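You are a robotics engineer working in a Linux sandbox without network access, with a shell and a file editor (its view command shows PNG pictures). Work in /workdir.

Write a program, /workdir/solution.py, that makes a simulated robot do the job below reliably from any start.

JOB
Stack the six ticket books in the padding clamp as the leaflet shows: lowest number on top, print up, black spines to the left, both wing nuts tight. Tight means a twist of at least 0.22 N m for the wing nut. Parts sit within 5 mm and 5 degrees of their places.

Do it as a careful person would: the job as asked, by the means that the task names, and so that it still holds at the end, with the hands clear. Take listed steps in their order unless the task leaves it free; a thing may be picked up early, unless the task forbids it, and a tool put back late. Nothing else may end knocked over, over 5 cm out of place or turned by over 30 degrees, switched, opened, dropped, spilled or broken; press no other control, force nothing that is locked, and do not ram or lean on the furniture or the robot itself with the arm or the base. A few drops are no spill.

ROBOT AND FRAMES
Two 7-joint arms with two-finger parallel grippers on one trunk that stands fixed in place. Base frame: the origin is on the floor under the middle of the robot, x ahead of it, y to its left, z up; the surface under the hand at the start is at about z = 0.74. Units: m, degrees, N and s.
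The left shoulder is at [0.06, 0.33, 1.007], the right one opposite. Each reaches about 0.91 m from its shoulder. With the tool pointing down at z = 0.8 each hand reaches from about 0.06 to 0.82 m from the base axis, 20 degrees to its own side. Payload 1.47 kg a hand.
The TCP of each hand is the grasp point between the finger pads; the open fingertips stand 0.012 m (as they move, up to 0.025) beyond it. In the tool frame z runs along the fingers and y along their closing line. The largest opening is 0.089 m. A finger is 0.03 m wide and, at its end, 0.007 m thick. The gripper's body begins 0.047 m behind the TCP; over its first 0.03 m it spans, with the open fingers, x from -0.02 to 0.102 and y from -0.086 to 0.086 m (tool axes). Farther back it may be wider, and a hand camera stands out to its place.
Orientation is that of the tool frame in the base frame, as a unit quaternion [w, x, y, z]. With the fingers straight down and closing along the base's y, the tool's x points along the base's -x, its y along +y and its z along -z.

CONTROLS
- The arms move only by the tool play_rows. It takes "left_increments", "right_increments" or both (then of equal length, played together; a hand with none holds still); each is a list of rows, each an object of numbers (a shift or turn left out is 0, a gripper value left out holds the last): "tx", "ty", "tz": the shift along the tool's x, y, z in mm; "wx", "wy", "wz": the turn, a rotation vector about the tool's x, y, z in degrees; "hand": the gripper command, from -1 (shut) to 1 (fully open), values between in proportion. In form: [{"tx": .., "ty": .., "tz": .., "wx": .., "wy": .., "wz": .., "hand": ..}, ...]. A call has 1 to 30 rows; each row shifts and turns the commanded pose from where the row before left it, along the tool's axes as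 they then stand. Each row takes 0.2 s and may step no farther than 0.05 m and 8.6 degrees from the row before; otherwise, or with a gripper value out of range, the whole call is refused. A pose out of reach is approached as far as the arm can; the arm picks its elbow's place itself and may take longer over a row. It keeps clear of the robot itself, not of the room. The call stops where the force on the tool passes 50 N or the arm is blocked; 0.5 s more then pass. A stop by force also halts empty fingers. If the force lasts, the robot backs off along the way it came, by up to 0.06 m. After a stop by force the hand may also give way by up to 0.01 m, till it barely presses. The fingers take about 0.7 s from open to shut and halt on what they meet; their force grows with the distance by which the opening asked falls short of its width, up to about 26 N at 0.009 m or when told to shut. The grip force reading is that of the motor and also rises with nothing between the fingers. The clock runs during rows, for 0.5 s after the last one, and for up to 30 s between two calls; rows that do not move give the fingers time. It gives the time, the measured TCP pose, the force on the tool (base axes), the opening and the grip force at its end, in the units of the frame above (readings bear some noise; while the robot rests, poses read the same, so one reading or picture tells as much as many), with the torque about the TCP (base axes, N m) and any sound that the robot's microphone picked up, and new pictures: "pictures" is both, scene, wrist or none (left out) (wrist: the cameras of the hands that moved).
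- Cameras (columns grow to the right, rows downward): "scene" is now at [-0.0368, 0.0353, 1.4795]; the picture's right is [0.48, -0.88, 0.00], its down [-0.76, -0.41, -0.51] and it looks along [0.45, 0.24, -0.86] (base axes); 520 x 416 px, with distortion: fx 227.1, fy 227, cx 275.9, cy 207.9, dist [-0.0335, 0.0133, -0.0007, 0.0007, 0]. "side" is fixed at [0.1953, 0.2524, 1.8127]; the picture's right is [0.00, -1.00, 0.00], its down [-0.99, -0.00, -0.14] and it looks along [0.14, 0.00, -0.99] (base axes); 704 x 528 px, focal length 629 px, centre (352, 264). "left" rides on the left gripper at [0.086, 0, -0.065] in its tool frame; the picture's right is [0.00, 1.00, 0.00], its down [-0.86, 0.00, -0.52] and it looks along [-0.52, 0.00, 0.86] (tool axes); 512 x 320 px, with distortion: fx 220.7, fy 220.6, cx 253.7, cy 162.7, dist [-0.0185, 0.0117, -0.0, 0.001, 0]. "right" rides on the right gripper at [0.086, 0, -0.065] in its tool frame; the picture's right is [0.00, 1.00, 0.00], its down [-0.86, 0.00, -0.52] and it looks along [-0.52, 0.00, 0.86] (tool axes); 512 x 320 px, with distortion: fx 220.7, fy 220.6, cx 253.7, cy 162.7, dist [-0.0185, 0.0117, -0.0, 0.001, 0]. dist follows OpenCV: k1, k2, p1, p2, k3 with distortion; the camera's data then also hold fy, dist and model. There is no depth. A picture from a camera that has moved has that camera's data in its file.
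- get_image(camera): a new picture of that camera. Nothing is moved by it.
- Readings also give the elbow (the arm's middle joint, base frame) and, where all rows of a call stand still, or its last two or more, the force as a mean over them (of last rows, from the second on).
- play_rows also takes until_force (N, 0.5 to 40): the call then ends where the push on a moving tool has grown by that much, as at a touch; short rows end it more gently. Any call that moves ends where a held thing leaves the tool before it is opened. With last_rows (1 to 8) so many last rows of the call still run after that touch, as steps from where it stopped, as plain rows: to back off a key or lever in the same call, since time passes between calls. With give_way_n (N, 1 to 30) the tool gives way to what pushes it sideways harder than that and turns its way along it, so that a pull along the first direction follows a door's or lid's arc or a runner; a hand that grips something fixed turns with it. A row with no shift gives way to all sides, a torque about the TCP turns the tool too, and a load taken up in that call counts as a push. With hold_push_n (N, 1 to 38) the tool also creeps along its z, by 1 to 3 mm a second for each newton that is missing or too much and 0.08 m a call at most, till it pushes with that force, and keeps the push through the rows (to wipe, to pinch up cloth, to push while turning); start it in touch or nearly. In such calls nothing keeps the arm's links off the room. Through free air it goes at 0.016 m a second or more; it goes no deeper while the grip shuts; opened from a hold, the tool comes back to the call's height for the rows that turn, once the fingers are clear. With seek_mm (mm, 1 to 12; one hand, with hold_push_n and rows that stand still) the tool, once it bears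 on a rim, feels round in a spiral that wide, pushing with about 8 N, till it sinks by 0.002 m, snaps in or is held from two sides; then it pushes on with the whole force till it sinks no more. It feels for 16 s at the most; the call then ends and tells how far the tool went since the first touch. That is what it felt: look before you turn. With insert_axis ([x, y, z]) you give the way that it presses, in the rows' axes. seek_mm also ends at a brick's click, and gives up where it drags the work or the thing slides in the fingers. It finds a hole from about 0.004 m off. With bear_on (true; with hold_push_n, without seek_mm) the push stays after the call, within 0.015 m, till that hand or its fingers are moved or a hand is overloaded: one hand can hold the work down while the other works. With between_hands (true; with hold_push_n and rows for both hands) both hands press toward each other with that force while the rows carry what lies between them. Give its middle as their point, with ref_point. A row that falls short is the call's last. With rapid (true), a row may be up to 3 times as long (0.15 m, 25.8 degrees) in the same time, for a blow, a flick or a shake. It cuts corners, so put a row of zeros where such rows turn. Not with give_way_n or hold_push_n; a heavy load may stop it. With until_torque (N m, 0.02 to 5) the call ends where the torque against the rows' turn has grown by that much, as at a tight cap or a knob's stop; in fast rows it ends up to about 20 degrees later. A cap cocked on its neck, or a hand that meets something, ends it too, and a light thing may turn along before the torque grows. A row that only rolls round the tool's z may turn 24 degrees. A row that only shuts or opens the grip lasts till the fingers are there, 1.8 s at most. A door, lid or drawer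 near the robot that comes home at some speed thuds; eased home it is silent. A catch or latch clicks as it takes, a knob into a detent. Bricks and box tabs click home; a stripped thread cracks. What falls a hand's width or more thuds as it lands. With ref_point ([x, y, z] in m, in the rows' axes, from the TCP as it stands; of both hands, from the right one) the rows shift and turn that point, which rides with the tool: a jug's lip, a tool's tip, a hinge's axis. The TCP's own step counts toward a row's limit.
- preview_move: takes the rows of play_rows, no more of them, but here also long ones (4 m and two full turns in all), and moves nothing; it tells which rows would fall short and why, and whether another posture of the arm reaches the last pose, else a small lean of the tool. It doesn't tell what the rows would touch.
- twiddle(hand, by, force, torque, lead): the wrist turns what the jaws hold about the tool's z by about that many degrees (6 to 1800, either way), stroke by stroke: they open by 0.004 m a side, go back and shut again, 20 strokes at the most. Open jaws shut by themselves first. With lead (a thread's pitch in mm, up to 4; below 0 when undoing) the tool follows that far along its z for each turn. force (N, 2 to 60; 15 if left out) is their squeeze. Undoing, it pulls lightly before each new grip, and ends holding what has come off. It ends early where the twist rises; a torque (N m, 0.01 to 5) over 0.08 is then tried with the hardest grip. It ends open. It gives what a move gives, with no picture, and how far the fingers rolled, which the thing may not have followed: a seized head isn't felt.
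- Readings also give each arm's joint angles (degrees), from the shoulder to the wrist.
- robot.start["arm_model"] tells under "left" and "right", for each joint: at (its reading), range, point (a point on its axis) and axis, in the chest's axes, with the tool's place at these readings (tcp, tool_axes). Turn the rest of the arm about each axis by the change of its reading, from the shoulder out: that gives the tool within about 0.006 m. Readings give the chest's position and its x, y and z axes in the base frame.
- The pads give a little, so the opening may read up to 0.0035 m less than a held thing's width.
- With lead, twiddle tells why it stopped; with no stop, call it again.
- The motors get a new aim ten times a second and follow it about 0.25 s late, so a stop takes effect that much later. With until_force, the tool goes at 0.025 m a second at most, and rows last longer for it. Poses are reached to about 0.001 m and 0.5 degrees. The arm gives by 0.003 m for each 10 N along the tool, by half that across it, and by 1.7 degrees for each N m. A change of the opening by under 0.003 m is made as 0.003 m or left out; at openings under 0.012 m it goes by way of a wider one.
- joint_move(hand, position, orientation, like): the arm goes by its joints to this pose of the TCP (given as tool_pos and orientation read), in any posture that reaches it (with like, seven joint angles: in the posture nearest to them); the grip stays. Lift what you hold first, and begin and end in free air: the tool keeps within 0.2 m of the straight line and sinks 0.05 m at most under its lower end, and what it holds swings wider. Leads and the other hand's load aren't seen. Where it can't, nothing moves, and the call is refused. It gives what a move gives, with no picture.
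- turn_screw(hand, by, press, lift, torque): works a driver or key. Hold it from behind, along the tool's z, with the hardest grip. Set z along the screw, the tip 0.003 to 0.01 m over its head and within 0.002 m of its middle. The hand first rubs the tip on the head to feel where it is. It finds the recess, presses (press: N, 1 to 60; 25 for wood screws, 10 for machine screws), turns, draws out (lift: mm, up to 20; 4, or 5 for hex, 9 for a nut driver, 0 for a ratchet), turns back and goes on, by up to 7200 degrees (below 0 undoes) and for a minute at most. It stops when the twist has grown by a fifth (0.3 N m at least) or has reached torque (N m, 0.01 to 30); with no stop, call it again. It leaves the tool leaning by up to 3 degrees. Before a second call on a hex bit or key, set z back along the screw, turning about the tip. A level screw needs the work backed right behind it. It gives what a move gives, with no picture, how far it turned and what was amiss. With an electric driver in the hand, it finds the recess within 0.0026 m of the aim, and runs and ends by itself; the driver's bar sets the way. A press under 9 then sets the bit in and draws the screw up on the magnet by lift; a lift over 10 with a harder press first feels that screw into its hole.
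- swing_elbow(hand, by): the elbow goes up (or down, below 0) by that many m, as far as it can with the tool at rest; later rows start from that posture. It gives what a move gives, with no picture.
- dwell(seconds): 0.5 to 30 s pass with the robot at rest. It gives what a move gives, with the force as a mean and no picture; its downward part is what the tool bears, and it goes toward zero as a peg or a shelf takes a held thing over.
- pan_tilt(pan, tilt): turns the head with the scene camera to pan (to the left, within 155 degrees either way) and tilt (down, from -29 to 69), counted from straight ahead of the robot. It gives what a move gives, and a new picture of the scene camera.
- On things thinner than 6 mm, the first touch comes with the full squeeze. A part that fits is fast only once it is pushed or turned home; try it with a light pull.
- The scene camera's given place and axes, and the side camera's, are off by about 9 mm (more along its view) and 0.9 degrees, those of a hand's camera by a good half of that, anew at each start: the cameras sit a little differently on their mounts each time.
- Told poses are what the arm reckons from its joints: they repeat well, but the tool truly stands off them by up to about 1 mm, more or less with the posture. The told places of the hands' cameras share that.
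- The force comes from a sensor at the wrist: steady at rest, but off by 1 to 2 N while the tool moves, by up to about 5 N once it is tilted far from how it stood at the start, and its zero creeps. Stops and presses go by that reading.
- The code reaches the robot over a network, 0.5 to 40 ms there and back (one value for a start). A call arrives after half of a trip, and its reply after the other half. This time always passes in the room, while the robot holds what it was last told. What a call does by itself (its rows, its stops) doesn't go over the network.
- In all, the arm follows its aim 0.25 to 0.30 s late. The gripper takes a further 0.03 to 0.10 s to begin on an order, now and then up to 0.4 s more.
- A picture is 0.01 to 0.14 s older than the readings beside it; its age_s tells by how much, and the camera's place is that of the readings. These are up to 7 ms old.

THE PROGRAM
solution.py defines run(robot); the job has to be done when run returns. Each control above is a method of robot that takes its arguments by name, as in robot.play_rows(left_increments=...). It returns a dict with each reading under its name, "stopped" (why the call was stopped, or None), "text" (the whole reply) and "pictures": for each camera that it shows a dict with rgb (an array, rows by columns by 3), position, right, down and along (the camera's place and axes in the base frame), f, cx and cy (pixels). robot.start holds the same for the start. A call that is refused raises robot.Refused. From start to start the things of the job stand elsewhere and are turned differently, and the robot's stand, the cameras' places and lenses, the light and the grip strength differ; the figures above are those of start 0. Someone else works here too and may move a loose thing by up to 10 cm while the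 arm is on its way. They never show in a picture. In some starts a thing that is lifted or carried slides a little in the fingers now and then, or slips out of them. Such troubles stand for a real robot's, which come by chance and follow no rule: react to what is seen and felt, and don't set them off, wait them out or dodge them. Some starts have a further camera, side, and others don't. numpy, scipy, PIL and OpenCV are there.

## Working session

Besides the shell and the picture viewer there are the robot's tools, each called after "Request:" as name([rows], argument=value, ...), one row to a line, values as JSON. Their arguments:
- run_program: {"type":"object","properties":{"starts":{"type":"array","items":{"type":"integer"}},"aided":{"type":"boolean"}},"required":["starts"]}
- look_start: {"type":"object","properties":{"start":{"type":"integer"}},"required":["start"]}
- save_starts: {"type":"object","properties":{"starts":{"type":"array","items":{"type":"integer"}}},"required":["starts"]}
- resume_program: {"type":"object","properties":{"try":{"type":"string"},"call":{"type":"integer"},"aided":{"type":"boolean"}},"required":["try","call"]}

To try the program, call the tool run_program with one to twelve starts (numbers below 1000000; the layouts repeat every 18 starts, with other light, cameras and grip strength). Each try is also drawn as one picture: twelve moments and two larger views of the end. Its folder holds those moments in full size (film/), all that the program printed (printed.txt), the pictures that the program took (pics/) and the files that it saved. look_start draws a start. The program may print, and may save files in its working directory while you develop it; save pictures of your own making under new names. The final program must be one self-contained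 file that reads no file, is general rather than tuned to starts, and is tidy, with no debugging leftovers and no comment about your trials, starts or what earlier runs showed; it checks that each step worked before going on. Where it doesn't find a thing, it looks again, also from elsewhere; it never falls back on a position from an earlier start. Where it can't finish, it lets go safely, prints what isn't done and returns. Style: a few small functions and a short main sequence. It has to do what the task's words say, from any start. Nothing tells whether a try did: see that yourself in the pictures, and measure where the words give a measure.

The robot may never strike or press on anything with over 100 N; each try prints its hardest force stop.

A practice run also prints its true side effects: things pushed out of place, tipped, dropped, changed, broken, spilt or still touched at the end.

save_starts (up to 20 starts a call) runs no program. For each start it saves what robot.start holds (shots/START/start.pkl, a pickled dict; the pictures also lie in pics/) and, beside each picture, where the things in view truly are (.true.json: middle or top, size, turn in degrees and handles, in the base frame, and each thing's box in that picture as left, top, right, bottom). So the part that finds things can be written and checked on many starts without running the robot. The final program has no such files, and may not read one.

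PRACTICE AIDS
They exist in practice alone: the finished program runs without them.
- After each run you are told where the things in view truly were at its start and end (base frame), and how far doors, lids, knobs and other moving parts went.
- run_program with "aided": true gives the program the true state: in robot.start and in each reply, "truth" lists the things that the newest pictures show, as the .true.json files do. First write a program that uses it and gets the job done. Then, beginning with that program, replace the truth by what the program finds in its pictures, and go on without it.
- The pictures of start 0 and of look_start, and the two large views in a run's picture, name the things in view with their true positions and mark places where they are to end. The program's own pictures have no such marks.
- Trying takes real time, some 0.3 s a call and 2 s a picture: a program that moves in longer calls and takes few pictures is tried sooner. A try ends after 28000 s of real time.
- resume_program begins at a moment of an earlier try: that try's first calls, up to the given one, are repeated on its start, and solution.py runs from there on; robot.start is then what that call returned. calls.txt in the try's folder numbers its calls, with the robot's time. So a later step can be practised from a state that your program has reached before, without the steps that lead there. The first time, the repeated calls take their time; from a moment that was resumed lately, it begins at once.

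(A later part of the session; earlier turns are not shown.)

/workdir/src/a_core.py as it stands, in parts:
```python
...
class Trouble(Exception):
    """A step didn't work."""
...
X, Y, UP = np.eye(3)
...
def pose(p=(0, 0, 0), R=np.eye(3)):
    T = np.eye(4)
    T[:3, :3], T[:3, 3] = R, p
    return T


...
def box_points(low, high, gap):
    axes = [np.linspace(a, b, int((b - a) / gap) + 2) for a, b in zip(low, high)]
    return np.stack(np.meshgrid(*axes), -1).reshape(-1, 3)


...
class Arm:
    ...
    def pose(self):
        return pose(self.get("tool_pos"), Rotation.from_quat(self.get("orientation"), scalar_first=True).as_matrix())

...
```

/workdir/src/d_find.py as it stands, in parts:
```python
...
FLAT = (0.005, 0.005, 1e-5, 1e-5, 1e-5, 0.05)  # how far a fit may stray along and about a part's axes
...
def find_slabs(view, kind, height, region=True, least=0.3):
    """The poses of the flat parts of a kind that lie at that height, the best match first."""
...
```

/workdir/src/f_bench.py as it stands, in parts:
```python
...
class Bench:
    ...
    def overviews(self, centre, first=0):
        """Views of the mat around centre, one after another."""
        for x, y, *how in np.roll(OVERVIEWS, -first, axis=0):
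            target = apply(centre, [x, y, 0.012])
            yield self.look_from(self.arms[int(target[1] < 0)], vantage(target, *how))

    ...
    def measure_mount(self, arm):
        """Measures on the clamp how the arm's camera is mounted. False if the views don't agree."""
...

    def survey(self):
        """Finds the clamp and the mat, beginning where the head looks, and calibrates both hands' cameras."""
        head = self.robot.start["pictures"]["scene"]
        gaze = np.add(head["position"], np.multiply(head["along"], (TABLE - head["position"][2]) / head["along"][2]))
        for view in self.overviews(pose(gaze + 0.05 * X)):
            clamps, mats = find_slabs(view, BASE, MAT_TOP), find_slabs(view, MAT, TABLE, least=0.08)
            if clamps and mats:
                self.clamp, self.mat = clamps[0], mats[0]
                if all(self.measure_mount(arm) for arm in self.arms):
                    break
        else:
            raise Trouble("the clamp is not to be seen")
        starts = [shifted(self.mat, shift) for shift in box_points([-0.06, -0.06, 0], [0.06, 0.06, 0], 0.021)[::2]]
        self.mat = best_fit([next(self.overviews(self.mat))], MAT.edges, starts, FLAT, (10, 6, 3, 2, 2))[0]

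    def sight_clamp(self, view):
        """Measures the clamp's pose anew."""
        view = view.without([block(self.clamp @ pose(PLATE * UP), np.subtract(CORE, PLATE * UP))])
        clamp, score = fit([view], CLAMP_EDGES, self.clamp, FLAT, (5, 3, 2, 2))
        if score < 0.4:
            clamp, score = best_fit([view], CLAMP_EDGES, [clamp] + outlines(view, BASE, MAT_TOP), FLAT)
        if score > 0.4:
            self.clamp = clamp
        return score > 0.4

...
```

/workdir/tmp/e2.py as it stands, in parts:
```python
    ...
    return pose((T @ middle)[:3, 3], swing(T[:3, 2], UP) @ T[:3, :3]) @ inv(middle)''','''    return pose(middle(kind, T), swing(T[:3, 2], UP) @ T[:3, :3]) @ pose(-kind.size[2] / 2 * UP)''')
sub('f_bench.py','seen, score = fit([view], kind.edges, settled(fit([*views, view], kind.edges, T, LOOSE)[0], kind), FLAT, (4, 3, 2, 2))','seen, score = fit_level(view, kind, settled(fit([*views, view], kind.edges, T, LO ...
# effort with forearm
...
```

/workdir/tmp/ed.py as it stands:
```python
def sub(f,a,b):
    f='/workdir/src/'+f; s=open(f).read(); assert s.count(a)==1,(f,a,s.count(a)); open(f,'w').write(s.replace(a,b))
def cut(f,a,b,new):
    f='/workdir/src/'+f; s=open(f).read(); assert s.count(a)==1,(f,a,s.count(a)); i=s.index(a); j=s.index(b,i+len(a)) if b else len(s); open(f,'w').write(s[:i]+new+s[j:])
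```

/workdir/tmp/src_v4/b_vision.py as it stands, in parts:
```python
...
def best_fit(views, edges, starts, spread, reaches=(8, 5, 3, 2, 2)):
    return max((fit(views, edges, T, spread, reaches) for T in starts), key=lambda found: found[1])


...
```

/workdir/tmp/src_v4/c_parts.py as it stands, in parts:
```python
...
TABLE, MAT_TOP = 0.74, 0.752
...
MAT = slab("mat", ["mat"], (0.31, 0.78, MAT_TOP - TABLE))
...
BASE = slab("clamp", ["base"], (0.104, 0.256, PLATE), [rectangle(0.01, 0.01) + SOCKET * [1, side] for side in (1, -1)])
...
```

```bash
cd /workdir && cat src/c_parts.py src/d_find.py src/e_plan.py && cat build.py && cat src/zz_hooks.py
```

```text
TINTS = {  # each colour in glare and in shade, as relative_colours gives it
    "mat": [(0, -0.015, 0.04), (0, 0.03, -0.08)], "black": [(0.03, -0.03, -0.17), (0, -0.05, -0.45)],
    "wood": [(0.16, 0.1, -0.02), (0.24, 0.25, -0.12)], "tan": [(0.05, 0.14, 0.13), (0.16, 0.26, 0.09)],
    "base": [(-0.1, 0.03, 0.07), (-0.32, 0.23, -0.03)], "red": [(0.5, 0.02, -0.03), (0.95, 0.1, -0.18)],
    "orange": [(0.15, 0.31, 0.09), (0.32, 0.55, 0.05)], "blue": [(-0.11, -0.15, 0.15), (-0.2, -0.23, 0.09)],
    "green": [(-0.12, 0.11, 0.14), (-0.2, 0.24, 0.11)], "pink": [(0.11, -0.13, 0.12), (0.29, -0.13, 0.08)],
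    "yellow": [(0, 0.13, 0.15), (0.08, 0.75, 0.11)], "white": [(0.02, 0, 0.14), (0, -0.1, 0.16)]}
NUMBERS = {"0001": "white", "0101": "yellow", "0201": "pink", "0301": "green", "0401": "blue", "0501": "orange"}
PAPERS = ["tan", *NUMBERS.values()]
TABLE, MAT_TOP = 0.74, 0.752
PLATE, SEAT, ROD_TOP, ROD_Y, PEG, SPINE, PITCH = 0.022, 0.162, 0.173, 0.108, 0.013, 0.013, 0.00125
SOCKET = np.array([0.028, 0.0725])
ANGLE_BAR = np.array([[1.5, 1.5], [-20, 1.5], [-20, -1.5], [-1.5, -1.5], [-1.5, -20], [1.5, -20]]) / 1000
WING = np.array([[8.5, 3.5], [17.5, 9], [20, 16.3], [18, 20.7], [13.2, 21.2], [7.7, 12.5]]) / 1000

# A way to hold a part: the point midway between the fingers, the tool's axes, the part's width there, how far the
# fingertips go beyond that point, whether the part can be put in its place when held so, and the open fingers' play.
Pinch = namedtuple("Pinch", "centre axes width bite final play", defaults=(0.016,))
Pinch.opening = property(lambda pinch: min(pinch.width + pinch.play, 0.06))
# turns: the turns about its upright axis with which a part fits its place equally well.
Kind = namedtuple("Kind", "name colours size edges pinches turns", defaults=((), (0,)))


def slab(name, colours, size, marks=(), offset=0.0, turns=(0, 180)):
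    """A flat part, held across at offset from its middle towards the hand's camera, or else further out."""
    width, length, height = size
    pinches = [Pinch((0, side * along, height / 2), down(side * 90), width, height / 2 - 0.002, along == offset)
               for side in (1, -1) for along in (offset, 0.035, -0.035)]
    edges = [prism(rectangle(width, length), 0, height)] + [mark(polygon, height) for polygon in marks]
    return Kind(name, colours, size, np.concatenate(edges), pinches, turns)


MAT = slab("mat", ["mat"], (0.31, 0.78, MAT_TOP - TABLE))
HOLDER = slab("guides' holder", ["wood"], (0.048, 0.14, 0.018))
HOLES = [[pose([0, y, 0.005], turn(UP, yaw)) for yaw in range(0, 360, 90)] for y in (0.035, -0.035)]  # a guide's poses in it
BASE = slab("clamp", ["base"], (0.104, 0.256, PLATE), [rectangle(0.01, 0.01) + SOCKET * [1, side] for side in (1, -1)])
CLAMP_EDGES = np.concatenate([BASE.edges] + [mark(circle(0.007) + [0, y], ROD_TOP) for y in (ROD_Y, -ROD_Y)])
BOARD = slab("pressing board", PAPERS, (0.052, 0.14, 0.012), offset=-0.009)
BOOK = slab("ticket book", PAPERS, (0.052, 0.14, 0.016), [rectangle(0.052, SPINE) + [0, 0.0635]], -0.009, (0,))
BAR = slab("top bar", ["red"], (0.028, 0.248, 0.012), [circle(0.01) + [0, y] for y in (ROD_Y, -ROD_Y)], 0.03)
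# A guide that lies is pinched by one leg, across one leg, across both, or by its peg: place, side, width and bite.
LYING = [((x, y, z), *how) for z in (0.03, 0.05, 0.07) for x, y, *how in (
    (-0.014, 0, 0, 0.003, 0.005), (0, -0.014, 90, 0.003, 0.005), (0, -0.00925, 180, 0.0215, 0.006),
    (-0.00925, 0, 270, 0.0215, 0.006), (-0.0125, -0.0125, 225, 0.0304, 0.003))]
LYING += [((0, 0, -0.004), side, 0.0127 - 0.00008 * abs(side - 225), 0.004) for side in range(180, 271, 15)]
LYING += [((0, 0, 0.018), 225, 0.0127, 0.003)]
GUIDE = Kind("corner guide", None, (0.04, 0.04, 0.125),
             np.concatenate([prism(ANGLE_BAR, PEG, 0.125, 0.006), mark(ANGLE_BAR, 0.125, UP, 0.002),
                             prism(rectangle(0.009, 0.009), 0, PEG)]),
             [Pinch((-0.00925, -0.00925, 0.111), down(yaw), 0.0215, 0.012, True) for yaw in (0, 90)]
             + [Pinch(centre, down(side + 90 - lean, lean), width, bite, False, 0.01)
                for centre, side, width, bite in LYING for lean in (90, -90) if lean < 0 or centre[2] < 0.04])
COLLAR = Kind("collar", None, (0.024, 0.024, 0.008), ring(0.024, 0.009, 0.008),
              [Pinch((0, 0, 0.004), down(yaw), 0.024, 0.005, True) for yaw in range(0, 360, 15)], range(0, 360, 60))
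NUT = Kind("wing nut", None, (0.04, 0.04, 0.021),
           np.concatenate([ring(0.018, 0.008, 0.012)] + [
               placed(pose(R=turn(UP, yaw) @ turn(X, 90)), prism(WING, -0.00175, 0.00175, 0.002)) for yaw in (0, 180)]),
           [Pinch((0, 0, 0.006), down(yaw), 0.018, 0.004, True) for yaw in (0, 180)]
           + [Pinch((0, 0, 0.016), down(yaw), 0.04, 0.012, False) for yaw in (90, -90)]
           + [Pinch((0, side * 0.0065, 0.006), turn(X, -90 * side) @ down(yaw), 0.012, 0.003, False)
              for side in (1, -1) for yaw in (0, 180)], range(0, 360, 60))


# ---------------------------------------------------------------- finding the parts

FLAT = (0.005, 0.005, 1e-5, 1e-5, 1e-5, 0.05)  # how far a fit may stray along and about a part's axes
LOOSE = (0.008, 0.008, 0.004, 0.1, 0.1, 0.1)
RANDOM = np.random.default_rng(0)


def middle(kind, T):
    return apply(T, kind.size[2] / 2 * UP)


def face(kind, T):
    """A row of points all over the top of a flat part at T."""
    width, length, height = kind.size
    return apply(T, box_points([-0.42 * width, -0.48 * length, height], [0.42 * width, 0.48 * length, height], length / 45))[None]


def likeness(view, kind, T):
    """How much the top of a flat part at T looks like its kind: by its colour, and by its print or the lack of it."""
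    top = face(kind, T)
    top = top[view.at(np.float32(1), top) > 0.99][None]
    if top.shape[1] < 150:
        return 0
    share, brightness = view.at(view.painted(kind.colours), top).mean(), view.at(view.colours[..., 2], top)[0]
    if kind is not BOOK:
        return share ** 2 * np.exp(-(kind is BOARD) * (brightness.std() / 0.04) ** 2)
    x, y, _ = apply(inv(T), top[0]).T
    ink = (y > kind.size[1] / 2 - SPINE) + 0.6 * ((abs(x - 0.011) < 0.0075) & (abs(y + 0.023) < 0.04))
    return 1.6 * np.sqrt(share) * max(0, unit(ink.mean() - ink) @ unit(brightness - brightness.mean())) ** 2


def outlines(view, kind, height, region=True):
    """Rough poses at that height, within a region of the grid, of patches with a flat part's colour and size."""
    plan = view.at(view.painted(kind.colours), GRID + (height + kind.size[2]) * UP) * region
    return [shifted(T, height * UP) for T in rectangles(plan, kind.size, 2 + 2 * len(kind.colours))]


def find_slabs(view, kind, height, region=True, least=0.3):
    """The poses of the flat parts of a kind that lie at that height, the best match first."""
    found = []
    for rough in outlines(view, kind, height, region):
        fits = [fit([view], kind.edges, rough @ pose(R=turn(UP, yaw)) @ pose([x, y, 0]), FLAT, (6, 4, 3, 2, 2))
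                for yaw in ((0, 180) if kind is BOOK else (0,))
                for x, y in ((0, 0), (0, 0.007), (0, 0.013), (0.005, 0), (-0.005, 0))]
        found.append(max(((score * likeness(view, kind, T), T) for T, score in fits), key=lambda pair: pair[0]))
    return [T for score, T in sorted(found, key=lambda pair: -pair[0]) if score > least]


def propped(kind, T):
    """The pose of a flat part as it lies at T, and with each of its edges in turn resting on something."""
    width, length, _ = kind.size
    hinges = [(side * width / 2 * X, side * tilt * Y) for side in (1, -1) for tilt in (12, 24)]
    hinges += [(side * length / 2 * Y, -side * 7 * X) for side in (1, -1)]
    return [T] + [T @ pose(point, turn(tilt, 1)) @ pose(-point) for point, tilt in hinges]


def read_number(view, T):
    """The number on the stub of the book at T, or None if it can't be read."""
    def match(number):
        sheet = Image.new("L", (240, 90))
        ImageDraw.Draw(sheet).text((5, 5), number, 255, ImageFont.load_default(60), stroke_width=2)
        lettering = blur(np.pad(np.float32(sheet.crop(sheet.getbbox()).resize((70, 23))), 2), 1)
        return cv2.matchTemplate(ink, lettering, cv2.TM_CCOEFF_NORMED).max()

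    stub = np.stack(np.meshgrid(np.arange(-0.024, 0.024, 0.0005), np.arange(0.052, 0.032, -0.0005), BOOK.size[2]), -1)
    ink = -sample(view.image[..., 1], view.project(apply(T, stub[:, :, 0])))
    number = max(NUMBERS, key=match)
    return number if match(number) > 0.5 else None


def find_standing(views, poses):
    """The pose of a guide that stands about at one of these, upright or leaning, and how well it fits."""
    axes = [0 * X] + [turn(UP, yaw) @ X for yaw in range(0, 360, 45)]
    starts = [T @ pose(R=turn(axis, 6)) for T in poses for axis in axes]
    return best_fit(views, GUIDE.edges, starts, (0.002, 0.002, 0.001, 0.04, 0.04, 0.15), (5, 3, 2, 2, 2))


def find_lying(views, rough):
    """The pose of a guide that lies along the y axis of rough, and how well it fits."""
    def best(starts, reaches):
        fits = [fit(views, edges, T, (0.005, 0.005, 0.008, 0.06, 0.06, 0.3), reaches) for T in starts]
        return max(((T, score * np.sqrt(steeliness(T))) for T, score in fits), key=lambda found: found[1])

    def steeliness(T):
        return np.mean([view.at(cue, apply(T, body)[None]) for view, cue in zip(views, cues)])

    centre, cues = pose([-0.005, -0.005, GUIDE.size[2] / 2]), [view.steel() for view in views]
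    edges, body = placed(inv(centre), GUIDE.edges), box_points([-0.003, -0.003, -0.045], [0.003, 0.003, 0.058], 0.003)
    rolls = [pose(R=turn(X, way) @ turn(UP, roll)) for way in (0, 180) for roll in range(0, 360, 30)]
    starts = [rough @ pose(rise * UP, turn(X, 90)) @ roll for rise in (-0.008, 0.004, 0.016) for roll in rolls]
    T, _ = best(starts, (12, 8, 5, 3, 2, 2))
    T, _ = best([T @ pose(slide * UP) @ roll for slide in (0, 0.012, -0.012) for roll in rolls], (6, 4, 3, 2, 2))
    changes = RANDOM.normal(0, [0.002, 0.002, 0.006, 0.02, 0.02, 0.3], (30, 6))
    T, score = best([T] + [nudged(T, change) for change in changes], (4, 3, 2, 2, 2))
    return T @ inv(centre), score


def signs(view, kind):
    """A plan of where a nut seems to lie, by its brass, or a collar, as a spot on mat or wood unlike all round it."""
    def around(image, cells):
        return blur(view.at(image, points), cells)

    points = GRID + MAT_TOP * UP
    if kind is NUT:
        return around(view.brass(), 3)
    plan = sample(np.log(view.image + 10), view.project(points), cv2.INTER_LINEAR)
    ring_cells = np.round(9 * turn(UP * np.arange(48)[:, None], 7.5)[:, 0, :2]).astype(int)
    unlike = np.min([norm(plan - np.roll(plan, cell, (0, 1)), axis=-1) for cell in ring_cells], axis=0)
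    ground = around(view.painted(["mat", "wood"]), 7) / (around(np.float32(1), 7) + 0.01)
    return 5 * blur(unlike * (view.at(np.float32(1), points) > 0.99), 2) * ground * (around(view.brass(), 3) < 0.1)


def find_attitude(views, kind, near, count=300):
    """The pose of a collar or a nut, however it lies, from close views, and how well it fits."""
    def cover(R, p):
        points = outline @ R.transpose(0, 2, 1) + p[:, None]
        return sum(sample(cue, view.project(points), cv2.INTER_LINEAR).mean(1) for view, cue in zip(views, cues))

    def refined(starts, reach):
        return best_fit(views, edges, starts, [0.003] * 3 + [0.3] * 3, (reach, 3, 2, 2, 2))

    middle = pose(kind.size[2] / 2 * UP)
    edges = placed(inv(middle), kind.edges)
    outline = RANDOM.permutation(np.unique(edges[:, 0].round(4), axis=0))[:90]
    cues = [blur(view.brass(), 1) if kind is NUT else blur(view.contrast(), 1.5) for view in views]
    R = Rotation.from_euler("ZYZ", RANDOM.uniform(0, 2 * np.pi, (count, 3))).as_matrix()
    p = RANDOM.normal(near, [0.009, 0.009, 0.004], (count, 3))
    for size in np.geomspace(1, 0.15, 60):
        new_R, new_p = R @ turn(RANDOM.normal(0, 23, (count, 3)), size), RANDOM.normal(p, 0.003 * size)
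        better = cover(new_R, new_p) > cover(R, p)
        R[better], p[better] = new_R[better], new_p[better]
    T, _ = refined(map(pose, p, R), 5)
    T, score = refined([T] + [nudged(T, change) for change in RANDOM.normal(0, [0.001] * 3 + [0.3] * 3, (100, 6))], 2)
    T = T @ pose(R=turn(X, 180 * (kind is COLLAR and T[2, 2] < 0))) @ inv(middle)
    points = apply(T, kind.edges[:, 0])
    brassy = np.mean([view.at(view.brass(), points[None]) for view in views]) > 0.3
    return T, score * (brassy == (kind is NUT) and points[:, 2].min() > TABLE - 0.004)


def settled(T, kind):
    """T put level, if it is nearly so."""
    if angle(T[:3, 2], UP) > (1.5 if kind is GUIDE else 5):
        return T
    return pose(middle(kind, T), swing(T[:3, 2], UP) @ T[:3, :3]) @ pose(-kind.size[2] / 2 * UP)


def fit_level(view, kind, T):
    """The pose of a part that may have slid and turned on the table since it was at T, and how well it fits."""
    centre = pose(middle(kind, T))
    moved, score = fit([view], placed(inv(centre) @ T, kind.edges), centre, FLAT, (4, 3, 2, 2))
    return moved @ inv(centre) @ T, score


def calibrate(views, start):
    """The camera's mount and the clamp's pose that best explain these views of the clamp, and how well.

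    Each view may be a little off, and blur may make the clamp look a little narrower or shorter.
    """
    def locate(values):
        mount, clamp = nudged(CAMERA, values[:6]), nudged(start, values[6:12]) @ np.diag([*(1 + values[12:14]), 1, 1])
        return [inv(view.tool @ mount) @ shifted(clamp, error) for view, error in zip(views, values[14:].reshape(-1, 3))]

    spread = np.r_[0.004, 0.004, 0.007, [0.01] * 3, np.multiply(FLAT, 2), 0.005, 0.003, [0.0003] * 3 * len(views)]
    values, score = align(views, CLAMP_EDGES, locate, spread, (14, 10, 7, 5, 3, 2, 2))
    return nudged(CAMERA, values[:6]), nudged(start, values[6:12]), score


def find_in_hand(view, kind, expected):
    """The pose of a held part in the tool's frame; it may have slid or tipped between the pads."""
    slides = [pose([x, 0, z], turn(Y, tip)) for x, z, tip in
              ((0, 0, 0), (0.008, 0, 0), (-0.008, 0, 0), (0, 0.006, 0), (0, 0, 10), (0, 0, -10))]
    T, score = best_fit([view], placed(expected, kind.edges), [view.tool @ slide for slide in slides],
                        (0.005, 0.0003, kind.size[1] / 70, 0.004, 0.1, 0.004), (12, 8, 5, 3, 2, 2))
    return inv(view.tool) @ T @ expected, score


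# ---------------------------------------------------------------- choosing a grasp

LEANS = range(-30, 61, 15)
Item = namedtuple("Item", "kind T views")
# held: the part's pose in the tool's frame. goal: its pose in the clamp's frame, or None to set it down for a new grip.
Plan = namedtuple("Plan", "cost arm item pinch held goal")


def lies(item):
    return item.kind is GUIDE and item.T[2, 2] < 0.7


def crowding(tool, opening, boxes):
    """Near zero if the hand has room between the boxes; it grows steeply as it comes to touch one."""
    return np.exp(min(1 - clearance(apply(tool, hand(opening)), boxes) / 0.0015, 12))


def clear_of_mat(tool, pinch, mat):
    """The tool drawn back along its axis till the fingers clear the mat and the table."""
    side = np.r_[finger(pinch.width), finger(pinch.opening)]
    points = apply(tool, np.r_[side, side * [1, -1, 1]])
    over_mat = (abs(apply(inv(mat), points)[:, :2]) < np.divide(MAT.size[:2], 2) + 0.002).all(1)
    return tool @ pose(max(0, (np.where(over_mat, MAT_TOP, TABLE) + 0.0003 - points[:, 2]).max()) / tool[2, 2] * UP)


def overlap(points, pinch):
    """How far each point, given in the tool's frame, lies within the outline of the pads."""
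    return np.minimum(fingertip(pinch.width) - points[:, 2], 0.015 - abs(points[:, 0]))


def grasps(kind, T, mat):
    """The pinches that the hand can lean to for the part at T, with the tool's pose and how far the pads overlap."""
    for pinch in kind.pinches:
        square = T @ pose(pinch.centre, pinch.axes)
        frames = [square]
        if kind in (COLLAR, NUT) and abs(square[2, 1]) < 0.5:
            frames += [pose(square[:3, 3], down(heading(square[:3, 1]) + 90, lean)) @ pose(slide * X)
                       for lean in LEANS[:5] for slide in (0, 0.007, -0.007, 0.011, -0.011)]
        for frame in frames:
            if frame[2, 2] < -0.85 and abs(frame[2, 1]) < 0.48:
                tool = clear_of_mat(frame @ pose((pinch.bite - fingertip(pinch.width)) * UP), pinch, mat)
                touches = apply(inv(tool) @ square, np.outer([0.5, -0.5], pinch.width * Y))
                points = apply(inv(tool) @ T, kind.edges[:, 0])
                if (abs(points[overlap(points, pinch) > 0, 1]) < pinch.width / 2 + 0.003).all():
                    final = pinch.final and angle(frame[:3, 2], square[:3, 2]) < 3
                    yield pinch._replace(final=final), tool, overlap(touches, pinch).min()


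def landing(kind, pinch, held):
    """How badly a held part lands when it is set down at the best lean of the tool, and that lean."""
    def badness(up):
        drop = (apply(held, kind.edges[:, 0]) @ up).min() - (finger(pinch.width) @ up).min()
        return angle(held[:3, 2], up) / 30 + max(0, drop) / 0.02

    return min((badness(down(0, lean)[2]) + abs(lean) / 1000, lean) for lean in LEANS) if kind in (COLLAR, NUT) else (0, 0)
"""python build.py final | dev [resume RUN INDEX] [extra FILE]"""
import sys,glob,pickle,base64
src=''.join(open(f).read() for f in sorted(glob.glob('/workdir/src/[a-z]_*.py')))
a=sys.argv[1:]
def loadall(f):
    out=[]; f=open(f,'rb')
    while True:
        try: out.append(pickle.load(f))
        except EOFError: return out
if a[0]=='dev':
    src+=open('/workdir/src/zz_hooks.py').read()
    if 'resume' in a:
        k=a.index('resume'); run,index=a[k+1],int(a[k+2]); S=loadall(f'/workdir/runs/{run}/states.pks'); st=S[int(a[k+3]) if len(a)>k+3 and a[k+3].isdigit() else index]
        src+=f"_RESUME={base64.b64encode(pickle.dumps((st,index)))!r}\n"; print('resume',st['name'],'at call',st['S']['calls'],'t',st['S']['t'])
    if 'extra' in a: src+=f"_EXTRA={open(a[a.index('extra')+1]).read()!r}\n"
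open('/workdir/solution.py','w').write(src); compile(src,'s','exec'); print(len(src.split('\n')),'lines')


# ================================================================ DEV HOOKS
import pickle, base64, os, time, traceback
np.set_printoptions(precision=1, suppress=True, linewidth=200)
_S = dict(calls=0, t=0.0, views=0, tag='')
def _log(*a):
    with open('log.txt', 'a') as f: print(f"{_S['calls']:4d} {_S['t']:6.1f}", *a, file=f)
def _p(T):
    return f"({T[0,3]*1e3:.1f} {T[1,3]*1e3:.1f} {T[2,3]*1e3:.1f} y{heading(T[:3,0]):.1f} t{angle(T[:3,2],UP):.1f})"
def _truth(things):
    news = []
    for t in things:
        row = np.r_[np.multiply(t['centre'], 1e3), t['yaw'], t['tilt']].round().astype(int); known = _S.setdefault('truth', {}).setdefault(t['name'], [])
        if not any((row == k).all() for k in known): news.append(t['name'].split()[0] + '(' + ' '.join(map(str, row)) + ')'); known.append(row)
    if news: _log('   TRUTH', ' '.join(news))
class _Proxy:
    def __init__(self, robot): self._r, self.start, self.Refused = robot, robot.start, robot.Refused
    def __getattr__(self, name):
        f = getattr(self._r, name)
        def g(**k):
            before = _S.get('last'); r = f(**k); _S['last'] = {q: w for q, w in r.items() if q.endswith(('elbow', 'tool_pos'))}
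            if name == 'swing_elbow': h = k['hand']; _log('     swing', h, before[h + '_elbow'], '->', r[h + '_elbow'], 'tool moved', np.subtract(r[h + '_tool_pos'], before[h + '_tool_pos']) * 1e3, r['stopped'], 'J', np.round(r[h + '_joint angles']).astype(int), 'dt %.1f' % (r['time'] - _S['t']))
            if name == 'get_image' and r.get('truth'): _truth(r['truth'])
            _S['calls'] += 1; _S['t'] = r.get('time', _S['t'])
            side = 'left' if 'left_increments' in k else 'right'
            if name == 'play_rows' and (r['stopped'] or r.get('sound')):
                _log('     STOP', side, str(r['stopped'])[:110], r.get('sound') or '', r[side + '_tool_pos'], 'F', r[side + '_wrist_force'], 'w', r[side + '_width'], *(('elbow', r[side + '_elbow']) if 'blocked' in str(r['stopped']) else ()))
            if name == 'play_rows' and 'seek_mm' in k: _log('     seek', r[side + '_tool_pos'], [l[:200] for l in r['text'].split('\n') if not l.startswith(('left_', 'right_', 'chest', 'time', 'head'))])
            return r
        return g
def _wrap(owner, name, after=None, before=None):
    f = owner[name] if isinstance(owner, dict) else getattr(owner, name)
    def g(*a, **k):
        if before: before(*a, **k)
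        r = f(*a, **k)
        if after: after(r, *a, **k)
        return r
    owner.__setitem__(name, g) if isinstance(owner, dict) else setattr(owner, name, g)
_look = Arm.look
def _look2(arm):
    pic = arm.robot.get_image(camera=arm.side)["pictures"][arm.side]; _S['views'] += 1
    import sys
    tag = '/'.join(sys._getframe(k).f_code.co_name for k in range(2, 5) if sys._getframe(k).f_code.co_name not in ('g', 'look_from'))
    d = dict(pic=dict(pic, rgb=cv2.imencode('.png', pic['rgb'])[1]), tcp=arm.get('tool_pos'), width=arm.opening, mount=arm.mount, side=arm.side, n=_S['views'], tag=tag, call=_S['calls'])
    with open('views.pks', 'ab') as f: pickle.dump(d, f)
    v = View(pic, arm); v.n = _S['views']
    _log(f"   view {v.n} {tag} {arm.side} yaw {yaw_and_lean(arm.pose)[0]:.0f} lean {norm(yaw_and_lean(arm.pose)[1]):.0f}", arm.pose[:3, 3] * 1e3, 'J', np.round(arm.get('joint angles')).astype(int))
    return v
Arm.look = _look2
def _fitlog(r, views, edges, *a, **k):
    import sys
    who = sys._getframe(2).f_code.co_name
    if who in ('take', 'check', 'sight_clamp', 'sight_nut', 'spot_guides', 'fit_level'): _log(f"      fit {who.replace('sight_nut', 'tighten')} {_p(r[0])} {r[1]:.2f}")
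G = globals()
_wrap(G, 'fit', _fitlog); _wrap(G, 'best_fit', _fitlog)
_wrap(G, 'calibrate', lambda r, *a: _log('      calib', (r[0] - CAMERA)[:3, 3] * 1e3, _p(r[1]), f'{r[2]:.2f}'))
_wrap(G, 'find_in_hand', lambda r, v, kind, e: _log('      in hand', (r[0] - e)[:3, 3] * 1e3, rotvec(r[0][:3, :3] @ e[:3, :3].T), f'{r[1]:.2f}'))
_wrap(G, 'find_attitude', lambda r, v, kind, *a: _log('      attitude', kind.name, _p(r[0]), f'{r[1]:.2f}'))
_wrap(G, 'find_lying', lambda r, *a: _log('      lying', _p(r[0]), f'roll {heading(r[0][2,:3]):.0f} {r[1]:.2f}'))
_wrap(G, 'find_standing', lambda r, *a: _log('      standing', _p(r[0]), f'{r[1]:.2f}'))
_wrap(G, 'read_number', lambda r, v, T: _log('      read', r, _p(T)))
_wrap(Arm, 'feel', lambda r, arm, *a: _log(f'      feel left {r*1e3:.1f}', arm.pose[:3, 3] * 1e3, 'F', arm.get('wrist_force')))
_wrap(Arm, 'grip', lambda r, arm, o: o == 0 and _log('      grip', arm.opening, 'F', arm.get('wrist_force')))
_wrap(Arm, 'can_reach', lambda r, arm, T: r or _log('      cannot reach', arm.side, _p(T)))
_wrap(Bench, 'choose', lambda p, *a: _log(f"  plan {p.item.kind.name} {p.arm.side} cost {p.cost:.2f} at {_p(p.item.T)} tool {_p(p.item.T @ inv(p.held))} w{p.pinch.width} ->", 'ASIDE' if p.goal is None else _p(p.goal)))
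_wrap(Bench, 'find', lambda r, b, *a: _log('  items', ' '.join(i.kind.name.split()[0] + _p(i.T) for i in b.items)))
_wrap(Bench, 'wind', lambda r, b, arm, nut, n: _log('  wind', n, r, 'yaw', round(arm.yaw)))
_wrap(Arm, 'roll', lambda r, arm, d, *a, **k: (abs(d) < 3 or k) and _log(f'      roll {2 if abs(d) < 3 else d:.0f}', r, arm.get('torque'), arm.get('wrist_force'), arm.opening))
_wrap(Arm, 'unwind', lambda r, arm: _log('  UNWOUND', arm.side, arm.pose[:3, 3], arm.get('joint angles'), arm.get('elbow'), arm.yaw, arm.reading['stopped']))
def _state(b, *a):
    name = a[0].name + ' ' + (len(a) > 2 and a[2] or '') if hasattr(a[0], 'name') else 'tighten'
    _log('STEP', name)
    st = dict(bench={k: v for k, v in b.__dict__.items() if k not in ('robot', 'arms', 'active', 'items')}, active=b.arms.index(b.active), S=dict(_S), name=name,
              arms=[{k: (v if k != 'reading' else {q: w for q, w in v.items() if q not in ('pictures', 'truth')}) for k, v in a.__dict__.items() if k != 'robot'} for a in b.arms])
    with open('states.pks', 'ab') as f: pickle.dump(st, f)
_wrap(Bench, 'install', before=_state); _wrap(Bench, 'tighten', before=_state)
_print = print
def print(*a, **k):
    if 'file' not in k: _log('PRINT', *a); a = (f"[{_S['calls']}]",) + tuple(str(x)[:150] for x in a)
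    _print(*a, **k)
_run, _steps = run, steps
def run(robot):
    global steps
    if globals().get('_RESUME'):
        st, index = pickle.loads(base64.b64decode(_RESUME))
        def init(b, robot):
            b.robot, b.items, b.arms = robot, [], []
            b.__dict__.update(st['bench'])
            for d in st['arms']:
                a = Arm.__new__(Arm); a.held = None; a.rest = pose(d['shoulder'] + [0.22, 0.19 * d['outward'], 0.04], down(0)); a.__dict__.update(d); a.robot = robot; b.arms.append(a)
            b.active = b.arms[st['active']]
        Bench.__init__, Bench.survey = init, lambda b: None
        _S.update(st['S']); steps = lambda: list(_steps())[index:]
    t0 = time.time()
    exec(globals().get('_EXTRA', ''), globals())
    try: _run(_Proxy(robot))
    except Exception: _log(traceback.format_exc()); _print(traceback.format_exc()[-700:])
    _print(f"sim {_S['t']:.0f}s calls {_S['calls']} views {_S['views']} real {time.time()-t0:.0f}s cpu {time.process_time():.0f}s")
```

```bash
cd /workdir && cp -r src tmp/src_v5 && cd tmp && cat > e1.py <<'EOF'
from ed import *
cut('f_bench.py','    def survey(self):','    def sight_clamp','''    def survey(self):
        """Finds the clamp, beginning where the head looks, calibrates both hands' cameras on it, and finds the mat under it."""
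        head = self.robot.start["pictures"]["scene"]
        gaze = np.add(head["position"], np.multiply(head["along"], (TABLE - head["position"][2]) / head["along"][2]))
        for view in self.overviews(pose(gaze + 0.05 * X)):
            self.clamp = self.mat = next(iter(find_slabs(view, BASE, MAT_TOP)), None)
            if self.clamp is not None and all(self.measure_mount(arm) for arm in self.arms):
                break
        else:
            raise Trouble("the clamp is not to be seen")
        shifts = box_points([-0.09, -0.12, 0], [0.09, 0.12, 0], 0.021)[::2] - MAT.size[2] * UP
        starts = [self.clamp @ pose(shift) for shift in shifts]
        self.mat = best_fit([next(self.overviews(self.clamp))], MAT.edges, starts, FLAT, (10, 6, 3, 2, 2))[0]

''')
EOF
python e1.py; cd ..; grep -n "plan wing\|attitude\|PRINT\|STEP wing" runs/037_start75/log.txt | cut -c1-190 | tail -50
```

```text
277: 356  611.3       attitude collar (307.3 582.3 748.8 y139.0 t48.9) 0.74
295: 385  668.1       attitude collar (558.9 340.1 751.8 y74.0 t1.2) 0.78
319: 419  727.7       attitude collar (460.4 -153.2 758.2 y-23.0 t75.3) 0.00
323: 430  750.2       attitude collar (507.2 -204.0 748.0 y156.9 t43.2) 0.78
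339: 464  820.9       attitude collar (390.4 -34.4 751.7 y-26.6 t0.9) 0.87
368: 493  871.2 STEP wing nut 
374: 505  892.5       attitude wing nut (462.2 588.8 748.1 y178.8 t87.6) 0.55
376: 506  892.5   plan wing nut left cost 2.49 at (462.2 588.8 748.1 y178.8 t87.6) tool (462.5 611.7 763.4 y88.8 t180.0) w0.04 -> ASIDE
382: 512  908.3 PRINT Trouble with the wing nut: the fingers missed it.
389: 527  933.5       attitude wing nut (482.6 584.5 755.9 y-28.2 t110.4) 0.58
391: 528  933.5   plan wing nut left cost 4.52 at (482.6 584.5 755.9 y-28.2 t110.4) tool (496.1 595.0 778.4 y-28.2 t152.9) w0.012 -> ASIDE
406: 555  988.0       attitude wing nut (554.9 343.0 760.4 y-90.6 t89.6) 0.67
408: 556  988.0   plan wing nut left cost 3.47 at (554.9 343.0 760.4 y-90.6 t89.6) tool (531.9 343.2 775.4 y-0.6 t180.0) w0.04 -> ASIDE
423: 582 1041.0       attitude wing nut (560.1 325.9 765.4 y-4.3 t123.3) 0.59
425: 583 1041.0   plan wing nut left cost 4.17 at (560.1 325.9 765.4 y-4.3 t123.3) tool (557.5 305.7 775.4 y-94.3 t180.0) w0.04 -> ASIDE
439: 609 1094.9       attitude wing nut (557.1 326.3 766.1 y176.6 t127.6) 0.60
441: 610 1094.9   plan wing nut left cost 3.72 at (557.1 326.3 766.1 y176.6 t127.6) tool (556.1 313.7 775.4 y-93.4 t180.0) w0.04 -> ASIDE
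456: 637 1151.3       attitude wing nut (557.3 327.2 765.9 y-0.6 t127.0) 0.63
458: 638 1151.3   plan wing nut left cost 3.65 at (557.3 327.2 765.9 y-0.6 t127.0) tool (556.9 303.4 775.4 y-90.6 t180.0) w0.04 -> ASIDE
472: 664 1205.8       attitude wing nut (557.6 327.1 766.0 y-0.8 t127.1) 0.60
474: 665 1205.8   plan wing nut left cost 3.70 at (557.6 327.1 766.0 y-0.8 t127.1) tool (556.9 303.3 775.4 y-90.8 t180.0) w0.04 -> ASIDE
489: 691 1260.6       attitude wing nut (558.2 327.0 766.5 y179.9 t126.8) 0.62
491: 692 1260.6   plan wing nut left cost 3.41 at (558.2 327.0 766.5 y179.9 t126.8) tool (557.8 313.7 779.8 y-90.1 t150.0) w0.04 -> ASIDE
506: 721 1320.6       attitude wing nut (463.8 -156.0 751.4 y-85.2 t0.8) 0.76
508: 726 1333.5   plan wing nut right cost 0.12 at (463.8 -156.1 751.4 y-85.2 t0.0) tool (464.4 -163.1 777.6 y-85.2 t180.0) w0.018 -> (0.0 -108.0 168.0 y60.0 t0.0)
533: 763 1396.1       attitude wing nut (558.1 332.4 751.5 y-2.4 t1.3) 0.68
535: 765 1396.1   plan wing nut left cost 0.05 at (558.2 332.6 751.5 y-2.4 t0.0) tool (569.2 332.1 777.7 y-2.4 t180.0) w0.018 -> (0.0 108.0 168.0 y0.0 t0.0)
798:1154 2032.5 PRINT The books are stacked in the clamp and both wing nuts are tight.
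```

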